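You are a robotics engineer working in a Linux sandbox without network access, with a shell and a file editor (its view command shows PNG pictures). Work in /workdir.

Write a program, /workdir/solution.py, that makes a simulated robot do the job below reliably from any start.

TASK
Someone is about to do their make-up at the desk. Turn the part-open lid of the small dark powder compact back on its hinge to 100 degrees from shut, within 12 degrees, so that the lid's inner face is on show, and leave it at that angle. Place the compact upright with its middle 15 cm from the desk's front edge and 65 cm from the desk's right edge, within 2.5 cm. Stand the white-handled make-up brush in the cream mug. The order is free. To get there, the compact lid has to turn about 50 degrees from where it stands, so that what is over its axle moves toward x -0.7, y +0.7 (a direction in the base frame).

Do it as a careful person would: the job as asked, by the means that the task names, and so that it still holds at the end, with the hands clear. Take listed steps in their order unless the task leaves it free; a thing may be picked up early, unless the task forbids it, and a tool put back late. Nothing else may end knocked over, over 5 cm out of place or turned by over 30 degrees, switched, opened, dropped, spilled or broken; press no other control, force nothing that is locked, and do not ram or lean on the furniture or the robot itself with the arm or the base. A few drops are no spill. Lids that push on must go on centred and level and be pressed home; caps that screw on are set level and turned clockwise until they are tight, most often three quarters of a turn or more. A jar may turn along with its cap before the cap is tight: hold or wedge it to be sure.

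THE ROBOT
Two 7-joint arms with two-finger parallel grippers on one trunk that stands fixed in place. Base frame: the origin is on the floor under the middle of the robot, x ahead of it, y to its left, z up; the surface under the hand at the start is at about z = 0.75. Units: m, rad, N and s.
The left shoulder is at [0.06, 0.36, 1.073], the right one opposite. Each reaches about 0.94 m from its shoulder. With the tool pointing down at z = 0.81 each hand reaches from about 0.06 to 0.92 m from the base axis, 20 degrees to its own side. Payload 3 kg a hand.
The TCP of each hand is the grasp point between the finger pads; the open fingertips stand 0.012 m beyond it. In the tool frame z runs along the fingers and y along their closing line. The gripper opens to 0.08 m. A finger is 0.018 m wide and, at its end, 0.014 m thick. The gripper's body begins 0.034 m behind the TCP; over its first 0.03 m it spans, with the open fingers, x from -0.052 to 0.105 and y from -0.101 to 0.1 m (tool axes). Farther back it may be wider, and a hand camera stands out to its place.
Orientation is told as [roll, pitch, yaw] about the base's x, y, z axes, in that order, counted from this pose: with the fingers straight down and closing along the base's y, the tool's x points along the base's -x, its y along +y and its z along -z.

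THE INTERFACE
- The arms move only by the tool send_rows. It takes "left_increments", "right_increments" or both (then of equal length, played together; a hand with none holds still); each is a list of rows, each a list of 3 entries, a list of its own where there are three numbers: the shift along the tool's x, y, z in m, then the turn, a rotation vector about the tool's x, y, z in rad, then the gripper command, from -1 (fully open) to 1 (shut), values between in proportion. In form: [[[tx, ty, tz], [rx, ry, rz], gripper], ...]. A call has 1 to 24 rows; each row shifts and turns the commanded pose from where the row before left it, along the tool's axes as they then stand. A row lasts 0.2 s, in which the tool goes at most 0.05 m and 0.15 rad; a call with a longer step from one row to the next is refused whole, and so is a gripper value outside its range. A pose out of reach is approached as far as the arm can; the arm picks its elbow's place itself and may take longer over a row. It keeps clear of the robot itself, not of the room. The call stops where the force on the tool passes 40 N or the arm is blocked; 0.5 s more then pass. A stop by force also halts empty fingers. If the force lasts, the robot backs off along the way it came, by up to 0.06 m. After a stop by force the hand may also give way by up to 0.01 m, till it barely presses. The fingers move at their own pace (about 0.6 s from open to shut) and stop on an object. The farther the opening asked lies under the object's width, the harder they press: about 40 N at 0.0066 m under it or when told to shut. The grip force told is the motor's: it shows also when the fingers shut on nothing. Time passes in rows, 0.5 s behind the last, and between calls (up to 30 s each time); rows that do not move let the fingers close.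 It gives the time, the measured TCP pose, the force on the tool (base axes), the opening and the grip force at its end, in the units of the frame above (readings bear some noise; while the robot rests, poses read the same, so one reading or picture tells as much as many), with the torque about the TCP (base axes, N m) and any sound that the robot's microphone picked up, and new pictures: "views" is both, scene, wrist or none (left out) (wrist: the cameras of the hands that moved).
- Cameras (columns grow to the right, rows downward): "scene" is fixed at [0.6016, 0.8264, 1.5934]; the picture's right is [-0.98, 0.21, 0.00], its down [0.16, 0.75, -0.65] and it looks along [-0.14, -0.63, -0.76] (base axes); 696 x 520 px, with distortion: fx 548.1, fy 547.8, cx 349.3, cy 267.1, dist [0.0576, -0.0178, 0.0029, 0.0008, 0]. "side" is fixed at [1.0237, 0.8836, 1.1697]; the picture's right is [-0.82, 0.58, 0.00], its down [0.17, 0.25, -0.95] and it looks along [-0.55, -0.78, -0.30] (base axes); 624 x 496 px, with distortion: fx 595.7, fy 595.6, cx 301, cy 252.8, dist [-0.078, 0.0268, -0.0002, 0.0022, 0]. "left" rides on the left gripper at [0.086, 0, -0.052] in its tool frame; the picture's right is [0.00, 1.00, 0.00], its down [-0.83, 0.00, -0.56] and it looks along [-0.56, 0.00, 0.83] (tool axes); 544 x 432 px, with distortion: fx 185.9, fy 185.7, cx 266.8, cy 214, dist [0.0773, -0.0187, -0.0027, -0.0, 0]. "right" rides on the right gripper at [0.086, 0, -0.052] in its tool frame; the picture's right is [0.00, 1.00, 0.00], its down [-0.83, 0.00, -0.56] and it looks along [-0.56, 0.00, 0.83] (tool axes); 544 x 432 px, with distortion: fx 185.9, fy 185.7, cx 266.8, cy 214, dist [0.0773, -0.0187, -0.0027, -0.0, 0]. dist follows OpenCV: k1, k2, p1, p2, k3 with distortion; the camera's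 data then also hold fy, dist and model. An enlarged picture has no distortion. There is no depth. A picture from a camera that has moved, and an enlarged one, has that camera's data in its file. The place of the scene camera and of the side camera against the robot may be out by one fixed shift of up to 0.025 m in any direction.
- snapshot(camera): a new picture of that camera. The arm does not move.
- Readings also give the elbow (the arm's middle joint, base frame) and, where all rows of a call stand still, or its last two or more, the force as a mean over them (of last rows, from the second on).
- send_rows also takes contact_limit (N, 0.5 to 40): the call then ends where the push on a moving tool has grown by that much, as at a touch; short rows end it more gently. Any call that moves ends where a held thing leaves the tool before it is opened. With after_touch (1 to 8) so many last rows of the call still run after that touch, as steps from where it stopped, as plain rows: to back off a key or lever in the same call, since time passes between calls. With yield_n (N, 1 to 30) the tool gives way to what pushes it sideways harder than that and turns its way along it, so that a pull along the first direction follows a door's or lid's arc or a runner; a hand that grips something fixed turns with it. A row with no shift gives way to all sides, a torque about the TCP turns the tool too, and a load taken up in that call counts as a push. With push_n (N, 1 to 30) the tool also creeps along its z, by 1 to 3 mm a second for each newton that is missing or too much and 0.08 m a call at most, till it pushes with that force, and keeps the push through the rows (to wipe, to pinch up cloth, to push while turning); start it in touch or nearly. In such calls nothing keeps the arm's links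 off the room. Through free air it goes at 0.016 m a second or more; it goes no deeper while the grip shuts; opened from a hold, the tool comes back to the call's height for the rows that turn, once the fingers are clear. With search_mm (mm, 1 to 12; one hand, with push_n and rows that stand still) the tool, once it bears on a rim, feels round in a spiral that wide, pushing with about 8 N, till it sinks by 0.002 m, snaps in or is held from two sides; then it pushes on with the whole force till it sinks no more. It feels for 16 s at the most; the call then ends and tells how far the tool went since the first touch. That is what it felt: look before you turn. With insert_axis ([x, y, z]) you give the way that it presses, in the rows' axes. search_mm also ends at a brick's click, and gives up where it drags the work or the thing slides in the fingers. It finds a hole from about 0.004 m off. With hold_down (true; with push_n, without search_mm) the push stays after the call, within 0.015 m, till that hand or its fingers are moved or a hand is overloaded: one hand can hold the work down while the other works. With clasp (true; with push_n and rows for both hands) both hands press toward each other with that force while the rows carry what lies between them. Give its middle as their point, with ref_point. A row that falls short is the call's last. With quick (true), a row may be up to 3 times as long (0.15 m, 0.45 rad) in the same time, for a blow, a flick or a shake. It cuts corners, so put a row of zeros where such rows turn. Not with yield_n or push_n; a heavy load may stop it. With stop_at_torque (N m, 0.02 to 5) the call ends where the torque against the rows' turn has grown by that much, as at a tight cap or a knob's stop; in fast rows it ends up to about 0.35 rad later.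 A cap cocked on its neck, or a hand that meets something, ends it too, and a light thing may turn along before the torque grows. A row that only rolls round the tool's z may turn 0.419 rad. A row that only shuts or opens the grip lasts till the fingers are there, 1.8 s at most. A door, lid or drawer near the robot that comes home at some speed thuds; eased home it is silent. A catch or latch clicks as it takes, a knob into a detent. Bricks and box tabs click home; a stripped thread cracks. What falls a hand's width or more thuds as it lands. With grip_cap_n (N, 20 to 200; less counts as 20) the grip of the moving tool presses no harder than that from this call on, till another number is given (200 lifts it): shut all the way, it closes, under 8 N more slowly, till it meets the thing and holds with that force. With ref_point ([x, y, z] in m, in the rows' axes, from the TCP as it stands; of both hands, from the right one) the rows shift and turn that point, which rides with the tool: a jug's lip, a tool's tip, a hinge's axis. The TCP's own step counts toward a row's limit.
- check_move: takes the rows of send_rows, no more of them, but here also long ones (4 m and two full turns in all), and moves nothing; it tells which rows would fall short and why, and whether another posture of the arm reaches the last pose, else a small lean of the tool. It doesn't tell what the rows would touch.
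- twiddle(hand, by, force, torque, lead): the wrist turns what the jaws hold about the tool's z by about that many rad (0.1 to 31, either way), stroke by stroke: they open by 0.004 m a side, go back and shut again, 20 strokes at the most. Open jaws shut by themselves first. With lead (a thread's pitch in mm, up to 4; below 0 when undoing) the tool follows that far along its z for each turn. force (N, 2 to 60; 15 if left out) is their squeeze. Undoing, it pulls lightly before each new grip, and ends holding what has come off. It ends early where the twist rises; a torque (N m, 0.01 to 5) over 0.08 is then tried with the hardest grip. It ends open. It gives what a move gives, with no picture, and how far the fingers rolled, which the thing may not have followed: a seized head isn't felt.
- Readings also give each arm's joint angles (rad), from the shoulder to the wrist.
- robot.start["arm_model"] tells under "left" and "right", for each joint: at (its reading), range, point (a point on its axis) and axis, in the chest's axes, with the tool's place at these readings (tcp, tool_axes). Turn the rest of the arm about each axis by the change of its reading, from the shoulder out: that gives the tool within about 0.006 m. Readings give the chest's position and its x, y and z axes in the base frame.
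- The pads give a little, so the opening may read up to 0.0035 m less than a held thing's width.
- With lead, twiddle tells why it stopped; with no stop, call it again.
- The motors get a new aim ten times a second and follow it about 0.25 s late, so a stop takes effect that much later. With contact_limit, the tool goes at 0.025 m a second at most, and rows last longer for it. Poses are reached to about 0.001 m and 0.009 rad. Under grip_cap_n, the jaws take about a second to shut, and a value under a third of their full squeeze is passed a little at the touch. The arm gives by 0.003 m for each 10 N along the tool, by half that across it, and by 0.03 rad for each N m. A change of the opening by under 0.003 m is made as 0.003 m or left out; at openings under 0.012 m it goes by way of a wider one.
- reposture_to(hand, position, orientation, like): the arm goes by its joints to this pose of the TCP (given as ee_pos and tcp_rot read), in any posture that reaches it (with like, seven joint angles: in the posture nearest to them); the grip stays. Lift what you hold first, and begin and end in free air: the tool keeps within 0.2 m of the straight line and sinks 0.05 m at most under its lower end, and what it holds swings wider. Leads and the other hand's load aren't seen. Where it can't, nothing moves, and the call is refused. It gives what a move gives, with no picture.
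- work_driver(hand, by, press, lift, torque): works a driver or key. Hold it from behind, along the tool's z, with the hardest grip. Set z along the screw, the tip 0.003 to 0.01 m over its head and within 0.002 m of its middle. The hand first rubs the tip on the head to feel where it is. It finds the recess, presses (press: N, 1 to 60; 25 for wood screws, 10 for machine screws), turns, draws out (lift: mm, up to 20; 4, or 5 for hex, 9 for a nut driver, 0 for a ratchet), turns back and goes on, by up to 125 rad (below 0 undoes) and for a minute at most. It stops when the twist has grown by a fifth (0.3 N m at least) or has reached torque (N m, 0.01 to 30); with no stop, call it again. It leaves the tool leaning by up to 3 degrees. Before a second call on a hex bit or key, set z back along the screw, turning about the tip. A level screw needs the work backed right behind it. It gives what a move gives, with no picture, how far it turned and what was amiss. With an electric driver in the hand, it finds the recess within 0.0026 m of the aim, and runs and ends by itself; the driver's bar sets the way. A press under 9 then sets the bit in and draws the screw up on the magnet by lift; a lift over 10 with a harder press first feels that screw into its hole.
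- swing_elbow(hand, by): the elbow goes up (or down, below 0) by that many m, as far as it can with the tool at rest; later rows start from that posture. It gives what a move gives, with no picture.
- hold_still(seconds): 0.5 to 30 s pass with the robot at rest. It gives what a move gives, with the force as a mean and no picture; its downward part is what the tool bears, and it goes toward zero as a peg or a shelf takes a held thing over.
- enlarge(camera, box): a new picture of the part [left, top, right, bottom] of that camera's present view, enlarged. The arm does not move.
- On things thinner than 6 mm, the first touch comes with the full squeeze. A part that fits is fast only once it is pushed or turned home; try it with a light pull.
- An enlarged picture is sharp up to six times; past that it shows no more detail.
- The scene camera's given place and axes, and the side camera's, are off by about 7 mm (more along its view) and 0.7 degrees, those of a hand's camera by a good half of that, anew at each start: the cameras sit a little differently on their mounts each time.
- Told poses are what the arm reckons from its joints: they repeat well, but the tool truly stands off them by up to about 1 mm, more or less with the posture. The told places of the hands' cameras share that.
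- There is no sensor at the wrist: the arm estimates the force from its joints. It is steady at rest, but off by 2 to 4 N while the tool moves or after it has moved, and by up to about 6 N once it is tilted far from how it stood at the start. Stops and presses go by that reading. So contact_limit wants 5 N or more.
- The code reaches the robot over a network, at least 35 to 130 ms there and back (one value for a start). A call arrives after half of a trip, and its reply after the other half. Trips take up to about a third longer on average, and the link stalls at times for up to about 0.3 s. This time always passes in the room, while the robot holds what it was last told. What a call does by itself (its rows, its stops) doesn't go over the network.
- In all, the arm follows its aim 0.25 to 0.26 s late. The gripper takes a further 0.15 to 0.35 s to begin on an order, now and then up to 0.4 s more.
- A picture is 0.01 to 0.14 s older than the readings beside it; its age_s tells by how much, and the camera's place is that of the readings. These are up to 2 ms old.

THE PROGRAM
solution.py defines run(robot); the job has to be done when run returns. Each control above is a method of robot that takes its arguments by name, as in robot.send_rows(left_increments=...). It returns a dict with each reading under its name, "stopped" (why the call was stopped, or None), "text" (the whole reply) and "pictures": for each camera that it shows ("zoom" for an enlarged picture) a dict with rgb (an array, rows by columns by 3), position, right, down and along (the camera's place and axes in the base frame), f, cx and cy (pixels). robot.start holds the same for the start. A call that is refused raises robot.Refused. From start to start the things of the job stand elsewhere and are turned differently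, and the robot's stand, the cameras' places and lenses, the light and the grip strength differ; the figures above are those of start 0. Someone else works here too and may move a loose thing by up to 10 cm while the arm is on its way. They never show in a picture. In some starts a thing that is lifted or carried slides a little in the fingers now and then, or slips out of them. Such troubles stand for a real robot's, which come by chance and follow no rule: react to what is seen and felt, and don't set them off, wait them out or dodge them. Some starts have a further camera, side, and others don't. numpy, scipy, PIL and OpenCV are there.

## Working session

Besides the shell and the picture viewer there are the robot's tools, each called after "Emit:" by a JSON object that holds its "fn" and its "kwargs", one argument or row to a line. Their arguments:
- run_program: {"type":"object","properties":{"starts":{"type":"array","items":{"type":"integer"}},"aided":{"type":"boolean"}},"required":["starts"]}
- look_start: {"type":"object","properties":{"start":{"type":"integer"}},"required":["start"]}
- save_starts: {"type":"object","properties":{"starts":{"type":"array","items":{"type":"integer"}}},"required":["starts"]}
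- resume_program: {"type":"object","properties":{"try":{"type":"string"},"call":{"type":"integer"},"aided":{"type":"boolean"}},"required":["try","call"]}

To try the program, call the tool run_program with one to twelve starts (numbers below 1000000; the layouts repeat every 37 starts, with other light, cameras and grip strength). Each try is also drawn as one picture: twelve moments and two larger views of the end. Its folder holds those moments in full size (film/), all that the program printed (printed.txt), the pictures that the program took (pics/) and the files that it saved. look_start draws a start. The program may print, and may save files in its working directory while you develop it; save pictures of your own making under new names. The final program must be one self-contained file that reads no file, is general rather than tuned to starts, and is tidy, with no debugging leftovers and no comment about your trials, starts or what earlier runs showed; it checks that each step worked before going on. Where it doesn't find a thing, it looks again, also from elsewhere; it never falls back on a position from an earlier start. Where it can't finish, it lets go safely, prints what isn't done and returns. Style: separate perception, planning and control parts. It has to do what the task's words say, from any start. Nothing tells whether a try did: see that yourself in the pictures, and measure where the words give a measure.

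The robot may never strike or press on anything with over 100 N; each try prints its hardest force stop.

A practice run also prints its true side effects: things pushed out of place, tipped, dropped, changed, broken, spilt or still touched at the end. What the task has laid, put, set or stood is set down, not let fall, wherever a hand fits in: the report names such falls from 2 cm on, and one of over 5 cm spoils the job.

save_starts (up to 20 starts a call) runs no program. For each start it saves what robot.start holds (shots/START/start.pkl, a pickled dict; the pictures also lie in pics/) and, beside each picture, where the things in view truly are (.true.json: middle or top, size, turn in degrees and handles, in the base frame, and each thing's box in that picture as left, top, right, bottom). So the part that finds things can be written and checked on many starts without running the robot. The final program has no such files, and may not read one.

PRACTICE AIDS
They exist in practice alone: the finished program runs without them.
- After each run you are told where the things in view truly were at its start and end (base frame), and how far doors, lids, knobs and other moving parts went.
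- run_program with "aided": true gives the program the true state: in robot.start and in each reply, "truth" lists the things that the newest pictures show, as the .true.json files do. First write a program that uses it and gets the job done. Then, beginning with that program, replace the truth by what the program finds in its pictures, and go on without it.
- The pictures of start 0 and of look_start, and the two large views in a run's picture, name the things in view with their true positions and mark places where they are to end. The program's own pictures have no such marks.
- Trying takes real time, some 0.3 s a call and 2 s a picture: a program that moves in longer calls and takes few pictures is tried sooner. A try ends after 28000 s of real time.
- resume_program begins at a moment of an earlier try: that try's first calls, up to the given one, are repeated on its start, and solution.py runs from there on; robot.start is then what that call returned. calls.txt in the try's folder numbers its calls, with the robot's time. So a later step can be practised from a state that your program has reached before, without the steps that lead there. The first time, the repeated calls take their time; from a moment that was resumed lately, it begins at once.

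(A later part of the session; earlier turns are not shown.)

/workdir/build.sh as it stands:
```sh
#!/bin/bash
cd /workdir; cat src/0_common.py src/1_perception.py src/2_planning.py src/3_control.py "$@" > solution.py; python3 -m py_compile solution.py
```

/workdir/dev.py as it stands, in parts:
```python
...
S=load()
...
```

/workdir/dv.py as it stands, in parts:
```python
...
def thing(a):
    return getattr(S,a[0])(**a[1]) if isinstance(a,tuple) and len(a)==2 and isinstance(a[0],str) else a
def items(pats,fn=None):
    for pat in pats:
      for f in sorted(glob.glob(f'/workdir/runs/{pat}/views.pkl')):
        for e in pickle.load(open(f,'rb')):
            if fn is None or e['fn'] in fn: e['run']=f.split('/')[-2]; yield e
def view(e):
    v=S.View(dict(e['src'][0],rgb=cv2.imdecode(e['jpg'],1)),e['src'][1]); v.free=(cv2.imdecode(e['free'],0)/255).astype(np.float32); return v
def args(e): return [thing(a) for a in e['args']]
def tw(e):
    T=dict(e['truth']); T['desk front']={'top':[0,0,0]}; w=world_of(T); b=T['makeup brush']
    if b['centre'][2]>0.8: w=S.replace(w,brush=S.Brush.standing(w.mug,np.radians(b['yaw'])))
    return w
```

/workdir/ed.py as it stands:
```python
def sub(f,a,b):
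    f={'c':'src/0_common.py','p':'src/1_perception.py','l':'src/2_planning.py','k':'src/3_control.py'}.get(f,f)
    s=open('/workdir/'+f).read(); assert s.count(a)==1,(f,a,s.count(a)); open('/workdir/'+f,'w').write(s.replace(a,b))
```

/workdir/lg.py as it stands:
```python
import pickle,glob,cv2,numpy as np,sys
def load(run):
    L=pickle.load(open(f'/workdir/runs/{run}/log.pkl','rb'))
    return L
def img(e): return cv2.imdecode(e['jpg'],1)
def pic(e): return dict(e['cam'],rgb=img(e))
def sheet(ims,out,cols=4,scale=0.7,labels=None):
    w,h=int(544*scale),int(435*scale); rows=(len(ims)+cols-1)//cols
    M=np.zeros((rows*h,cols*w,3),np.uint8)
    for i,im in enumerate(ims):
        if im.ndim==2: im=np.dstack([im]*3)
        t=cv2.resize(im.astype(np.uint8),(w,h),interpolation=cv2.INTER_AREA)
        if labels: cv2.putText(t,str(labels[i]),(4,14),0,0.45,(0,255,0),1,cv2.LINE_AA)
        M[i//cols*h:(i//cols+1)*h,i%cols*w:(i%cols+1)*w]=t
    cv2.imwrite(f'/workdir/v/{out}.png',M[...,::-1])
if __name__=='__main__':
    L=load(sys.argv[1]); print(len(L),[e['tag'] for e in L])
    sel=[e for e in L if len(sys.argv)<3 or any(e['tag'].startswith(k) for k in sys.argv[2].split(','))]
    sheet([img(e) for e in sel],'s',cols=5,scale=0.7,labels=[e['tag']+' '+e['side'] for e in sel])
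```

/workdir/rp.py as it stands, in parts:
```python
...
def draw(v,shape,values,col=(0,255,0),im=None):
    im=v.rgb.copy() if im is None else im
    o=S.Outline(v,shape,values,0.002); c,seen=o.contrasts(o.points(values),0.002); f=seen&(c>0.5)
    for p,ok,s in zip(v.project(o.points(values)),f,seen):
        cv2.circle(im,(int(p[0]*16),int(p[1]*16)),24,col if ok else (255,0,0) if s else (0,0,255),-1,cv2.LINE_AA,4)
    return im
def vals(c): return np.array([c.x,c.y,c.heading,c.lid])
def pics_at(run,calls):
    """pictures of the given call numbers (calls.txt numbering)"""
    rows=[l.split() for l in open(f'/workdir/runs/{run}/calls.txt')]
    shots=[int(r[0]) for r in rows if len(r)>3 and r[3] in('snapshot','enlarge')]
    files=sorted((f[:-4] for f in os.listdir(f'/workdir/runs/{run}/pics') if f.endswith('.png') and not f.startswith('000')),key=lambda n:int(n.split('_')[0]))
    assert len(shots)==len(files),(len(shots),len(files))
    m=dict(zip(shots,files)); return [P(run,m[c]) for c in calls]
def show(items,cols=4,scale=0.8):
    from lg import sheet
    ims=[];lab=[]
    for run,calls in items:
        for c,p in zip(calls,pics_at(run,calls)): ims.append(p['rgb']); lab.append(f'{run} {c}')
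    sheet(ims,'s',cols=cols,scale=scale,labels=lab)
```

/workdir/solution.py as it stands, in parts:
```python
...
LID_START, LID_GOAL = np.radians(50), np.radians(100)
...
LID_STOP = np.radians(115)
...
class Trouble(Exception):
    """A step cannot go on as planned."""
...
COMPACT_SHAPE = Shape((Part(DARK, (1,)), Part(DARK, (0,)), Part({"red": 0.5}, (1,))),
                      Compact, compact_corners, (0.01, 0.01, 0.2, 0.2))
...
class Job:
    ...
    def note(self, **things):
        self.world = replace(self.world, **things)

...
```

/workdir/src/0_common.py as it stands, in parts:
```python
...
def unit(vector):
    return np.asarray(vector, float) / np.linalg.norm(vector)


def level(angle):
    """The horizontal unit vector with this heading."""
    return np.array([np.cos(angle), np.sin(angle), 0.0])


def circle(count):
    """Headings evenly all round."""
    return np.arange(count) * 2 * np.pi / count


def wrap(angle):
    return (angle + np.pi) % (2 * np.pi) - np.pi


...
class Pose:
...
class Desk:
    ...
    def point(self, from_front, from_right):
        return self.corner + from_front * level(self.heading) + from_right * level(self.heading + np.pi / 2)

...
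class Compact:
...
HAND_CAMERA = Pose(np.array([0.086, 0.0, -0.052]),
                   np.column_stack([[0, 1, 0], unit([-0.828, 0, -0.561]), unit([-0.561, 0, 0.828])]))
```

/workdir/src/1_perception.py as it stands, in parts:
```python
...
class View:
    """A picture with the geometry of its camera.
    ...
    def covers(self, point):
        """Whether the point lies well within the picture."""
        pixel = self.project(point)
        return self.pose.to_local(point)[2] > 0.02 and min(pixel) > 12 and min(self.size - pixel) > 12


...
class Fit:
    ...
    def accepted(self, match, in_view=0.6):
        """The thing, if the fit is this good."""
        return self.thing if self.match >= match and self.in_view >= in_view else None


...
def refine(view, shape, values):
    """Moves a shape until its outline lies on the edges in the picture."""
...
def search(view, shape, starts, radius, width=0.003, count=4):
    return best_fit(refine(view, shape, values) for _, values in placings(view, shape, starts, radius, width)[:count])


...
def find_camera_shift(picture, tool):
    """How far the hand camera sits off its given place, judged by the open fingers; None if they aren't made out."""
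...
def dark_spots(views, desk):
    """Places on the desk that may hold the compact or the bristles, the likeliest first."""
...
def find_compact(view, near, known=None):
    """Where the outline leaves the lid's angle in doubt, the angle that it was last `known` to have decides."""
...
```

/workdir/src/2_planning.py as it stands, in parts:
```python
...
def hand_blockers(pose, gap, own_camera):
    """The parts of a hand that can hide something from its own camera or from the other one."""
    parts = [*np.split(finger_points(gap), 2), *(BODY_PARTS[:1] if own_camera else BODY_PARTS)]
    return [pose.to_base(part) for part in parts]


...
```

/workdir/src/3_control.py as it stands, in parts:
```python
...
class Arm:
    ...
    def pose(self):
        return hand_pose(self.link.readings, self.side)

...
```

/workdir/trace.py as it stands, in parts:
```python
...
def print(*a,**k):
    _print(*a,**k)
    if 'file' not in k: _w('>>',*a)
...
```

View /workdir/runs/039_start142/film.png

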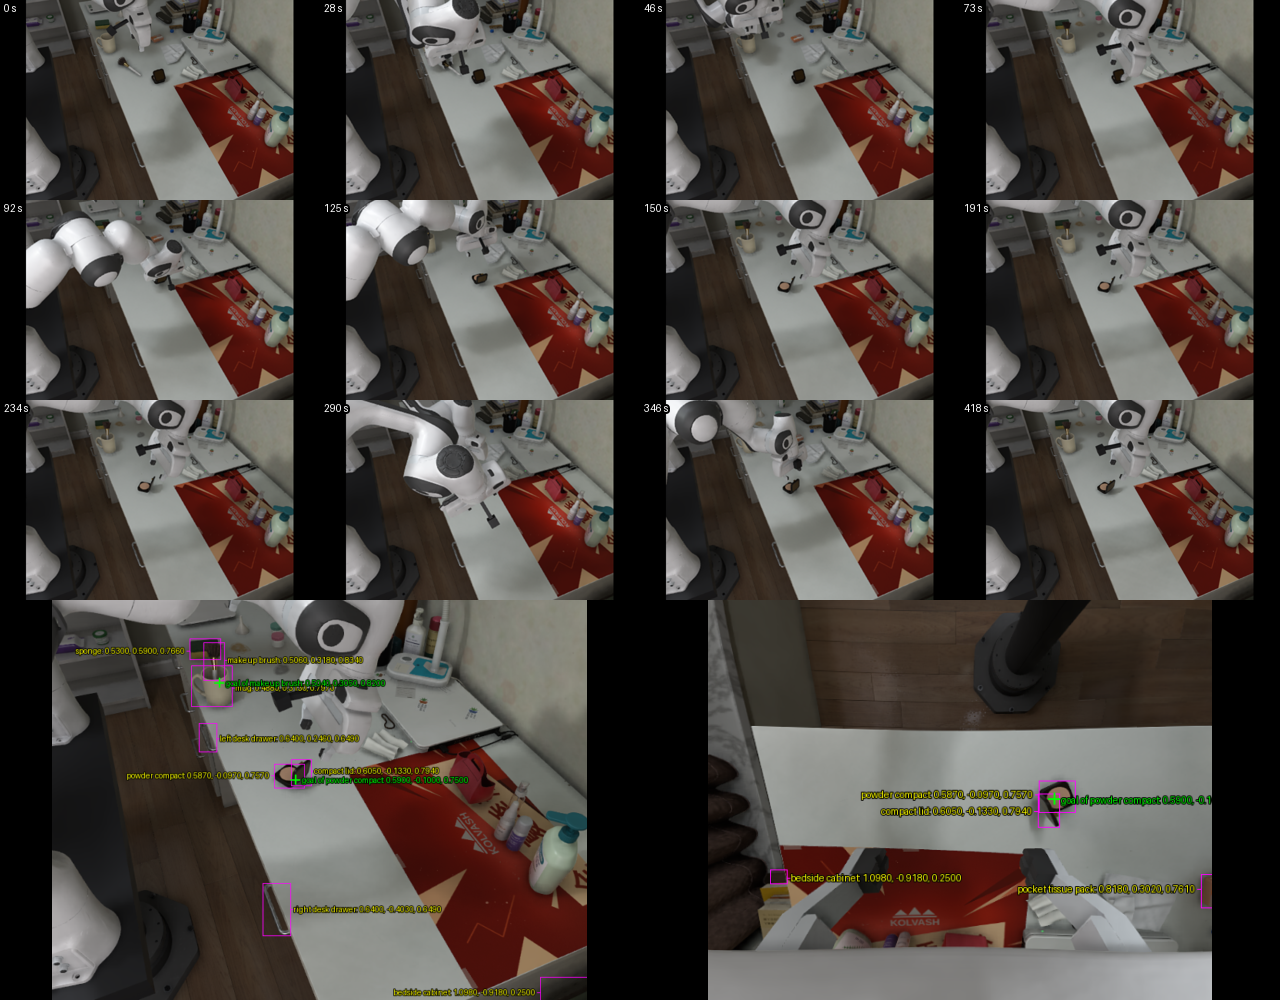

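```bash
cd /workdir && python3 - <<'EOF'
from rp import *
show([('039_start142',[85,90,91,94,95,96,102,111,112,117,122,126,146,150,152,169])],cols=4,scale=0.6)
EOF
```

```text
(no output)
```

View /workdir/v/s.png

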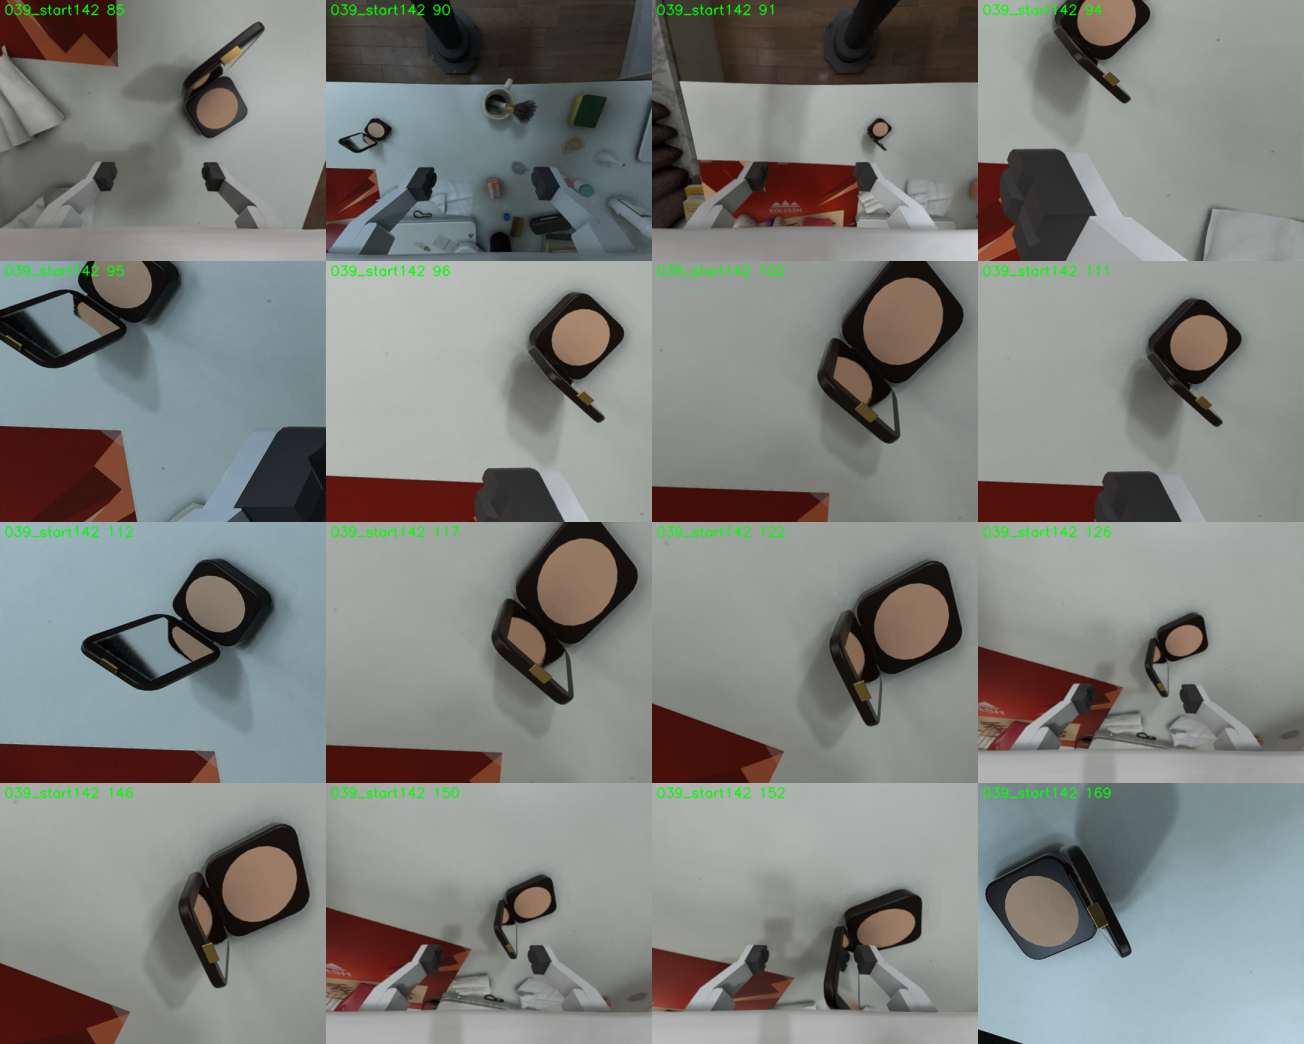

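```bash
cd /workdir && cat > q1.py <<'EOF'
from rp import *
run='039_start142'
def tool(p):
    ax=np.column_stack([S.unit(p[k]) for k in('right','down','along')])@S.HAND_CAMERA.axes.T
    return S.Pose(np.array(p['position'])-ax@S.HAND_CAMERA.point,ax)
l,r=pics_at(run,[5,6]); sh={'l':S.find_camera_shift(l,tool(l)),'r':S.find_camera_shift(r,tool(r))}; print(sh)
def V(c,s):
    p=pics_at(run,[c])[0]; return S.View(p,sh[s],S.hand_blockers(tool(p),0.08,True))
def centre(v,z=0.78):
    ray=v.pose.axes@np.append((v.size/2-v.centre)/v.focal,1); return v.pose.point+ray*(z-v.pose.point[2])/ray[2]
d=lambda t:f'{t.x:.4f} {t.y:.4f} h {np.degrees(S.wrap(t.heading)):.0f} lid {np.degrees(t.lid):.0f}'
if __name__=='__main__':
    desk=S.Desk(np.array([.44,-.75,.75]),0.)
    print('spots',[s.round(3) for s in S.dark_spots([V(90,'l'),V(91,'r')],desk)])
    acc=S.Fit.accepted
    def a(f,m,v=.6): print('   fit',d(f.thing),'match %.2f view %.2f merit %.0f'%(f.match,f.in_view,f.merit)); return acc(f,m,v)
    S.Fit.accepted=a
    known=S.Compact(.679,-.056,np.radians(-88),S.LID_GOAL)
    for c,s in [(94,'r'),(95,'l'),(96,'r'),(97,'l'),(102,'r'),(111,'r'),(112,'l'),(117,'r'),(122,'r'),(146,'r'),(169,'l')]:
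        v=V(c,s); n=centre(v); print(c,'near',n.round(3)); t=S.find_compact(v,n,known)
        if t: known=t
EOF
python3 q1.py
```

```text
{'l': array([0.00181592, 0.00044281, 0.00737173]), 'r': array([ 0.00066673,  0.00059419, -0.00290861])}
spots [array([0.521, 0.392, 0.775]), array([0.491, 0.295, 0.775]), array([ 0.63 , -0.174,  0.775]), array([ 0.585, -0.054,  0.775]), array([ 0.611, -0.114,  0.775])]
94 near [ 0.684 -0.057  0.78 ]
   fit 0.6328 -0.0540 h 49 lid 80 match 0.24 view 1.00 merit -21
95 near [ 0.681 -0.06   0.78 ]
   fit 0.6424 -0.0739 h -68 lid 100 match 0.13 view 1.00 merit -37
96 near [ 0.631 -0.173  0.78 ]
   fit 0.6371 -0.1248 h 45 lid 73 match 0.23 view 1.00 merit -20
97 near [ 0.628 -0.142  0.78 ]
   fit 0.6246 -0.1482 h -157 lid 23 match 0.77 view 1.00 merit 65
102 near [ 0.625 -0.146  0.78 ]
   fit 0.6117 -0.1029 h 61 lid 41 match 0.48 view 1.00 merit 10
111 near [ 0.627 -0.145  0.78 ]
   fit 0.5914 -0.0996 h 49 lid 62 match 0.58 view 1.00 merit 23
112 near [ 0.625 -0.129  0.78 ]
   fit 0.5871 -0.0923 h 140 lid 103 match 0.90 view 1.00 merit 171
117 near [ 0.625 -0.146  0.78 ]
   fit 0.6003 -0.1026 h 139 lid 84 match 0.39 view 1.00 merit -3
122 near [ 0.625 -0.146  0.78 ]
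   fit 0.6074 -0.1000 h 58 lid 56 match 0.44 view 1.00 merit 5
146 near [ 0.625 -0.146  0.78 ]
   fit 0.6038 -0.1068 h 33 lid 81 match 0.40 view 1.00 merit -1
169 near [ 0.621 -0.145  0.78 ]
   fit 0.5961 -0.0950 h -124 lid 47 match 0.61 view 1.00 merit 34
```

```bash
cd /workdir && cat dv.py; ls runs/*/views.pkl | wc -l; head -50 e8.py
```

```text
from rp import *
import collections
def thing(a):
    return getattr(S,a[0])(**a[1]) if isinstance(a,tuple) and len(a)==2 and isinstance(a[0],str) else a
def items(pats,fn=None):
    for pat in pats:
      for f in sorted(glob.glob(f'/workdir/runs/{pat}/views.pkl')):
        for e in pickle.load(open(f,'rb')):
            if fn is None or e['fn'] in fn: e['run']=f.split('/')[-2]; yield e
def view(e):
    v=S.View(dict(e['src'][0],rgb=cv2.imdecode(e['jpg'],1)),e['src'][1]); v.free=(cv2.imdecode(e['free'],0)/255).astype(np.float32); return v
def args(e): return [thing(a) for a in e['args']]
def tw(e):
    T=dict(e['truth']); T['desk front']={'top':[0,0,0]}; w=world_of(T); b=T['makeup brush']
    if b['centre'][2]>0.8: w=S.replace(w,brush=S.Brush.standing(w.mug,np.radians(b['yaw'])))
    return w
48
from dev import *
D=sum((pickle.load(open(f'v/e7_{h}.pkl','rb')) for h in (0,1)),[])
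def wrong(v,t): return np.hypot(*(v-t)[:2])>.012 or abs(S.wrap(v[2]-t[2]))>.3 or abs(v[3]-t[3])>.3
for off in (.4,.55,.65,.75,.85):
    bad=[];rej=0
    for e in D:
        f=max(e['fits'],key=lambda f:((f[1]-off)*f[2]).sum()-15*abs(f[0][3]-e['exp']))
        m=f[1][f[2]].sum()/max(1,f[2].sum())
        if m<.72 or f[2].mean()<.6: rej+=1
        elif wrong(f[0],e['true']):
            t=e['tfit']; bad.append(f"{e['run']}:{e['call']} d{e['dist']:.2f} m{m:.2f} true m{t[1][t[2]].mean():.2f} among {any(not wrong(g[0],e['true']) for g in e['fits'])} dh{np.degrees(S.wrap(f[0][2]-e['true'][2])):.0f}")
    print(off,len(D),'rejected',rej,'wrong',len(bad)); print('   '+'\n   '.join(bad))
ms=[e['tfit'][1][e['tfit'][2]].mean() for e in D if e['tfit'][2].mean()>.6]
print(np.percentile(ms,[0,1,2,5,10,50]))
```

```bash
cd /workdir && cat > q2.py <<'EOF'
# regression of find_compact on stored views, with the hint put off by up to 9 cm
from dv import *
cv2.setNumThreads(1)
def old(view, near, known=None):
    def search_at(lid, count):
        return S.search(view, S.COMPACT_SHAPE, [(*near[:2], heading, lid) for heading in S.circle(24)], 0.048, 0.004, count)
    expected = known.lid if known else S.LID_START
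    fits = [search_at(expected, 5)]
    if fits[0].match < 0.93 or abs(fits[0].thing.lid - expected) > 0.15:
        fits += [search_at(lid, 2) for lid in np.linspace(0, S.LID_STOP, 9)]
    fit = max(fits, key=lambda fit: fit.merit - 15 * abs(fit.thing.lid - expected))
    return fit.accepted(0.72) if -0.1 < fit.thing.lid < S.LID_STOP + 0.15 else None
def new(view, near, known=None):
    def search_at(lid, radius, count):
        return S.search(view, S.COMPACT_SHAPE, [(*near[:2], heading, lid) for heading in S.circle(24)], radius, 0.004, count)
    expected = known.lid if known else S.LID_START
    fits = [search_at(expected, 0.048, 5)]
    if fits[0].match < 0.93 or abs(fits[0].thing.lid - expected) > 0.15:
        fits += [search_at(expected, 0.112, 4)] + [search_at(lid, 0.08, 2) for lid in np.linspace(0, S.LID_STOP, 9)]
    fit = max(fits, key=lambda fit: fit.merit - 15 * abs(fit.thing.lid - expected))
    return fit.accepted(0.72) if -0.1 < fit.thing.lid < S.LID_STOP + 0.15 else None
def wrong(v,t): return np.hypot(v.x-t.x,v.y-t.y)>.012 or abs(S.wrap(v.heading-t.heading))>.3 or abs(v.lid-t.lid)>.3
if __name__=='__main__':
    E=[]
    for e in items(['0[012]*'],('find_compact',)):
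        try: t=tw(e).compact
        except KeyError: continue
        E.append((e,t))
    print(len(E))
    r=np.random.default_rng(0); pick=r.permutation(len(E))[:int(sys.argv[2])]
    C=collections.Counter(); T=collections.Counter()
    for i in pick[int(sys.argv[1])::2]:
        e,t=E[i]; v=view(e); near,known=args(e); r=np.random.default_rng(i)
        if not v.covers(t.middle): continue
        off=r.uniform(.045,.09); near=t.middle+off*S.level(t.heading+np.pi+r.normal()*.8)
        known=S.replace(t,lid=t.lid+r.normal()*.05)
        res={}
        for n,f in (('old',old),('new',new)):
            t0=time.process_time(); g=f(v,near,known); T[n]+=time.process_time()-t0
            res[n]='none' if g is None else 'WRONG' if wrong(g,t) else 'ok'; C[n,res[n]]+=1
        if 'WRONG' in res.values() or res['new']!='ok': print(e['run'],e['call'],'off %.3f lid %.0f dist %.2f'%(off,np.degrees(t.lid),np.linalg.norm(v.pose.point-t.middle)),res,flush=True)
    print(C,T)
EOF
export OMP_NUM_THREADS=1 OPENBLAS_NUM_THREADS=1; (timeout 570 python3 q2.py 0 80 > m7a.txt &  timeout 570 python3 q2.py 1 80 > m7b.txt; wait); cat m7a.txt m7b.txt
```

```text
318
016_start29 103 off 0.086 lid 101 dist 0.20 {'old': 'WRONG', 'new': 'ok'}
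016_start3 101 off 0.088 lid 100 dist 0.21 {'old': 'WRONG', 'new': 'ok'}
017_start48 11 off 0.059 lid 50 dist 0.39 {'old': 'WRONG', 'new': 'ok'}
020_start5 14 off 0.060 lid 50 dist 0.47 {'old': 'ok', 'new': 'WRONG'}
Counter({('new', 'ok'): 37, ('old', 'none'): 22, ('old', 'ok'): 13, ('old', 'WRONG'): 3, ('new', 'WRONG'): 1}) Counter({'new': 201.49066090600002, 'old': 99.61305704999998})
318
021_start22 121 off 0.048 lid 50 dist 0.52 {'old': 'none', 'new': 'none'}
016_start29 131 off 0.065 lid 101 dist 0.20 {'old': 'WRONG', 'new': 'ok'}
017_start46 107 off 0.090 lid 100 dist 0.20 {'old': 'WRONG', 'new': 'ok'}
Counter({('new', 'ok'): 37, ('old', 'none'): 29, ('old', 'ok'): 7, ('old', 'WRONG'): 2, ('new', 'none'): 1}) Counter({'new': 218.02846060699994, 'old': 109.13381318900001})
```

```bash
cd /workdir && cat > q3.py <<'EOF'
from q2 import *
from lg import sheet
E=[]
for e in items(['0[012]*'],('find_compact',)):
    try: E.append((e,tw(e).compact))
    except KeyError: pass
d=lambda t:f'{t.x:.4f} {t.y:.4f} h {np.degrees(S.wrap(t.heading)):.0f} lid {np.degrees(t.lid):.0f}'
ims=[];lab=[]
for i,(e,t) in enumerate(E):
    if (e['run'],e['call']) in [('020_start5',14),('021_start22',121)]:
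        v=view(e); r=np.random.default_rng(i); off=r.uniform(.045,.09); near=t.middle+off*S.level(t.heading+np.pi+r.normal()*.8); known=S.replace(t,lid=t.lid+r.normal()*.05)
        acc=S.Fit.accepted; got=[]
        S.Fit.accepted=lambda f,m,vv=.6:(got.append(f),acc(f,m,vv))[1]
        new(v,near,known); S.Fit.accepted=acc; f=got[-1]; tf=S.refine(v,S.COMPACT_SHAPE,vals(t))
        print(e['run'],'true',d(t),'| refined',d(tf.thing),'%.2f %.0f'%(tf.match,tf.merit),'| got',d(f.thing),'%.2f %.0f'%(f.match,f.merit))
        ims+=[draw(v,S.COMPACT_SHAPE,vals(tf.thing)),draw(v,S.COMPACT_SHAPE,vals(f.thing))]; lab+=['true','got']
sheet(ims,'s',cols=4,scale=.6,labels=lab)
EOF
python3 q3.py
```

```text
020_start5 true 0.7890 -0.1730 h 26 lid 50 | refined 0.7860 -0.1747 h 26 lid 54 0.96 51 | got 0.7843 -0.1715 h 116 lid 37 0.83 50
021_start22 true 0.7560 -0.0200 h 112 lid 50 | refined 0.7554 -0.0209 h 111 lid 47 0.99 27 | got 0.7554 -0.0209 h 111 lid 48 0.99 27
```

View /workdir/v/s.png

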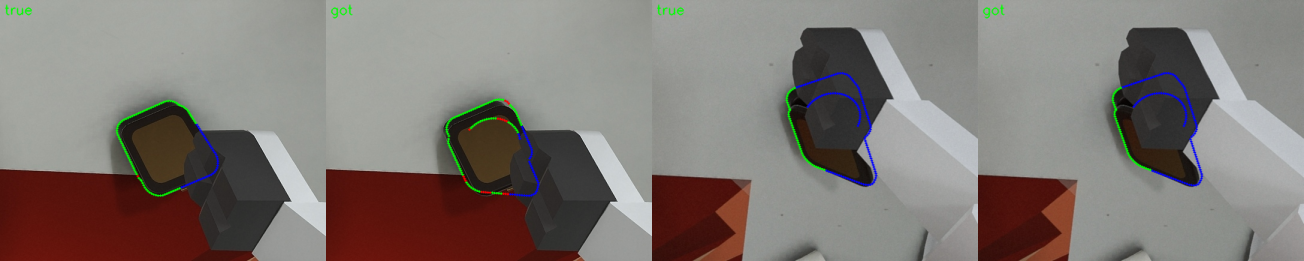

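```bash
cd /workdir && cat > q4.py <<'EOF'
from q2 import *
E=[]
for e in items(['0[012]*'],('find_compact',)):
    try: E.append((e,tw(e).compact))
    except KeyError: pass
C=collections.Counter()
for e,t in E[int(sys.argv[1])::2]:
    v=view(e); near,known=args(e); res={}
    t0=time.process_time(); g=old(v,near,known); quick=time.process_time()-t0<1.2
    res['old']='none' if g is None else 'WRONG' if wrong(g,t) else 'ok'
    if not quick: g=new(v,near,known)
    res['new']='none' if g is None else 'WRONG' if wrong(g,t) else 'ok'
    C[quick,res['old'],res['new']]+=1
    if res['old']!=res['new'] or res['new']=='WRONG': print(e['run'],e['call'],'off %.3f'%np.linalg.norm((near-t.middle)[:2]),res,g and '%.3f'%np.hypot(g.x-t.x,g.y-t.y),flush=True)
print(C)
EOF
export OMP_NUM_THREADS=1 OPENBLAS_NUM_THREADS=1; (timeout 570 python3 q4.py 0 > m7a.txt &  timeout 570 python3 q4.py 1 > m7b.txt; wait); cat m7a.txt m7b.txt
```

```text
016_start29 95 off 0.068 {'old': 'none', 'new': 'ok'} 0.005
016_start9 99 off 0.073 {'old': 'none', 'new': 'ok'} 0.005
017_start46 71 off 0.098 {'old': 'none', 'new': 'ok'} 0.001
018_start7 111 off 0.084 {'old': 'none', 'new': 'ok'} 0.004
020_start27 146 off 0.097 {'old': 'none', 'new': 'ok'} 0.003
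020_start4 105 off 0.064 {'old': 'none', 'new': 'ok'} 0.003
016_start29 96 off 0.068 {'old': 'none', 'new': 'ok'} 0.001
016_start9 100 off 0.073 {'old': 'none', 'new': 'ok'} 0.005
017_start46 72 off 0.098 {'old': 'none', 'new': 'ok'} 0.001
018_start7 112 off 0.084 {'old': 'none', 'new': 'ok'} 0.005
Counter({(True, 'ok', 'ok'): 124, (False, 'ok', 'ok'): 25, (False, 'none', 'ok'): 4, (False, 'none', 'none'): 4, (True, 'none', 'none'): 2})
```

```bash
cd /workdir && python3 - <<'EOF'
from ed import sub
sub('p','''    """Where the outline leaves the lid's angle in doubt, the angle that it was last `known` to have decides."""
    def search_at(lid, count):
        return search(view, COMPACT_SHAPE, [(*near[:2], heading, lid) for heading in circle(24)], 0.048, 0.004, count)

    expected = known.lid if known else LID_START
    fits = [search_at(expected, 5)]
    if fits[0].match < 0.93 or abs(fits[0].thing.lid - expected) > 0.15:
        fits += [search_at(lid, 2) for lid in np.linspace(0, LID_STOP, 9)]
''','''    """Where the outline leaves the lid's angle in doubt, the angle that it was last `known` to have decides.

    The open lid alone looks much like a shut compact, so a middling fit is held against fits from farther round.
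    """
    def search_at(lid, radius, count):
        return search(view, COMPACT_SHAPE, [(*near[:2], heading, lid) for heading in circle(24)], radius, 0.004, count)

    expected = known.lid if known else LID_START
    fits = [search_at(expected, 0.048, 5)]
    if fits[0].match < 0.93 or abs(fits[0].thing.lid - expected) > 0.15:
        fits += [search_at(expected, 0.112, 5)] + [search_at(lid, 0.08, 2) for lid in np.linspace(0, LID_STOP, 9)]
''')
sub('k','''        known_from_afar, self.close_look = compact is not self.close_look, seen
        self.note(compact=seen)
''','''        self.note(compact=seen)
        if np.linalg.norm(seen.foot - compact.foot) > 0.04:
            raise Trouble("the compact is not where it was")
        known_from_afar, self.close_look = compact is not self.close_look, seen
''')
EOF
./build.sh && awk 'length>120{print FILENAME": "FNR}' solution.py; python3 q1.py
cat > q5.py <<'EOF'
# false finds: views centred on other things, with the compact out of the way
from q2 import *
E=[]
for e in items(['0[012]*'],('find_mug','find_lying_brush','find_standing_brush')):
    try: E.append((e,tw(e)))
    except KeyError: pass
pick=np.random.default_rng(1).permutation(len(E))[:100]; C=collections.Counter()
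for i in pick[int(sys.argv[1])::2]:
    e,w=E[i]; v=view(e); near=w.mug.middle if e['fn']!='find_lying_brush' else args(e)[0]
    g=S.find_compact(v,near,w.compact); k='none' if g is None else 'WRONG' if wrong(g,w.compact) else 'ok'; C[k]+=1
    if k=='WRONG': print(e['run'],e['call'],e['fn'],'old',old(v,near,w.compact) is not None,'%.3f'%np.hypot(g.x-w.compact.x,g.y-w.compact.y),flush=True)
print(C)
EOF
export OMP_NUM_THREADS=1 OPENBLAS_NUM_THREADS=1; (timeout 480 python3 q5.py 0 > m7a.txt &  timeout 480 python3 q5.py 1 > m7b.txt; wait); cat m7a.txt m7b.txt
```

```text
{'l': array([0.00181592, 0.00044281, 0.00737173]), 'r': array([ 0.00066673,  0.00059419, -0.00290861])}
spots [array([0.521, 0.392, 0.775]), array([0.491, 0.295, 0.775]), array([ 0.63 , -0.174,  0.775]), array([ 0.585, -0.054,  0.775]), array([ 0.611, -0.114,  0.775])]
94 near [ 0.684 -0.057  0.78 ]
   fit 0.5867 -0.0902 h 139 lid 103 match 0.94 view 0.73 merit 95
95 near [ 0.681 -0.06   0.78 ]
   fit 0.5869 -0.0926 h 140 lid 103 match 0.87 view 0.75 merit 118
96 near [ 0.631 -0.173  0.78 ]
   fit 0.5869 -0.0901 h 139 lid 103 match 0.95 view 1.00 merit 134
97 near [ 0.628 -0.142  0.78 ]
   fit 0.5870 -0.0925 h 140 lid 103 match 0.91 view 1.00 merit 171
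102 near [ 0.625 -0.146  0.78 ]
   fit 0.5869 -0.0907 h 140 lid 102 match 1.00 view 0.94 merit 143
111 near [ 0.627 -0.145  0.78 ]
   fit 0.5871 -0.0899 h 139 lid 103 match 0.96 view 1.00 merit 134
112 near [ 0.625 -0.129  0.78 ]
   fit 0.5870 -0.0923 h 140 lid 103 match 0.90 view 1.00 merit 171
117 near [ 0.625 -0.146  0.78 ]
   fit 0.5868 -0.0907 h 140 lid 102 match 1.00 view 0.94 merit 143
122 near [ 0.625 -0.146  0.78 ]
   fit 0.5870 -0.0915 h 140 lid 102 match 0.97 view 1.00 merit 138
146 near [ 0.625 -0.146  0.78 ]
   fit 0.5868 -0.0915 h 140 lid 102 match 0.97 view 1.00 merit 137
169 near [ 0.621 -0.145  0.78 ]
   fit 0.5861 -0.0868 h 140 lid 109 match 0.95 view 1.00 merit 121
Counter({'none': 39, 'ok': 11})
Counter({'none': 37, 'ok': 13})
```

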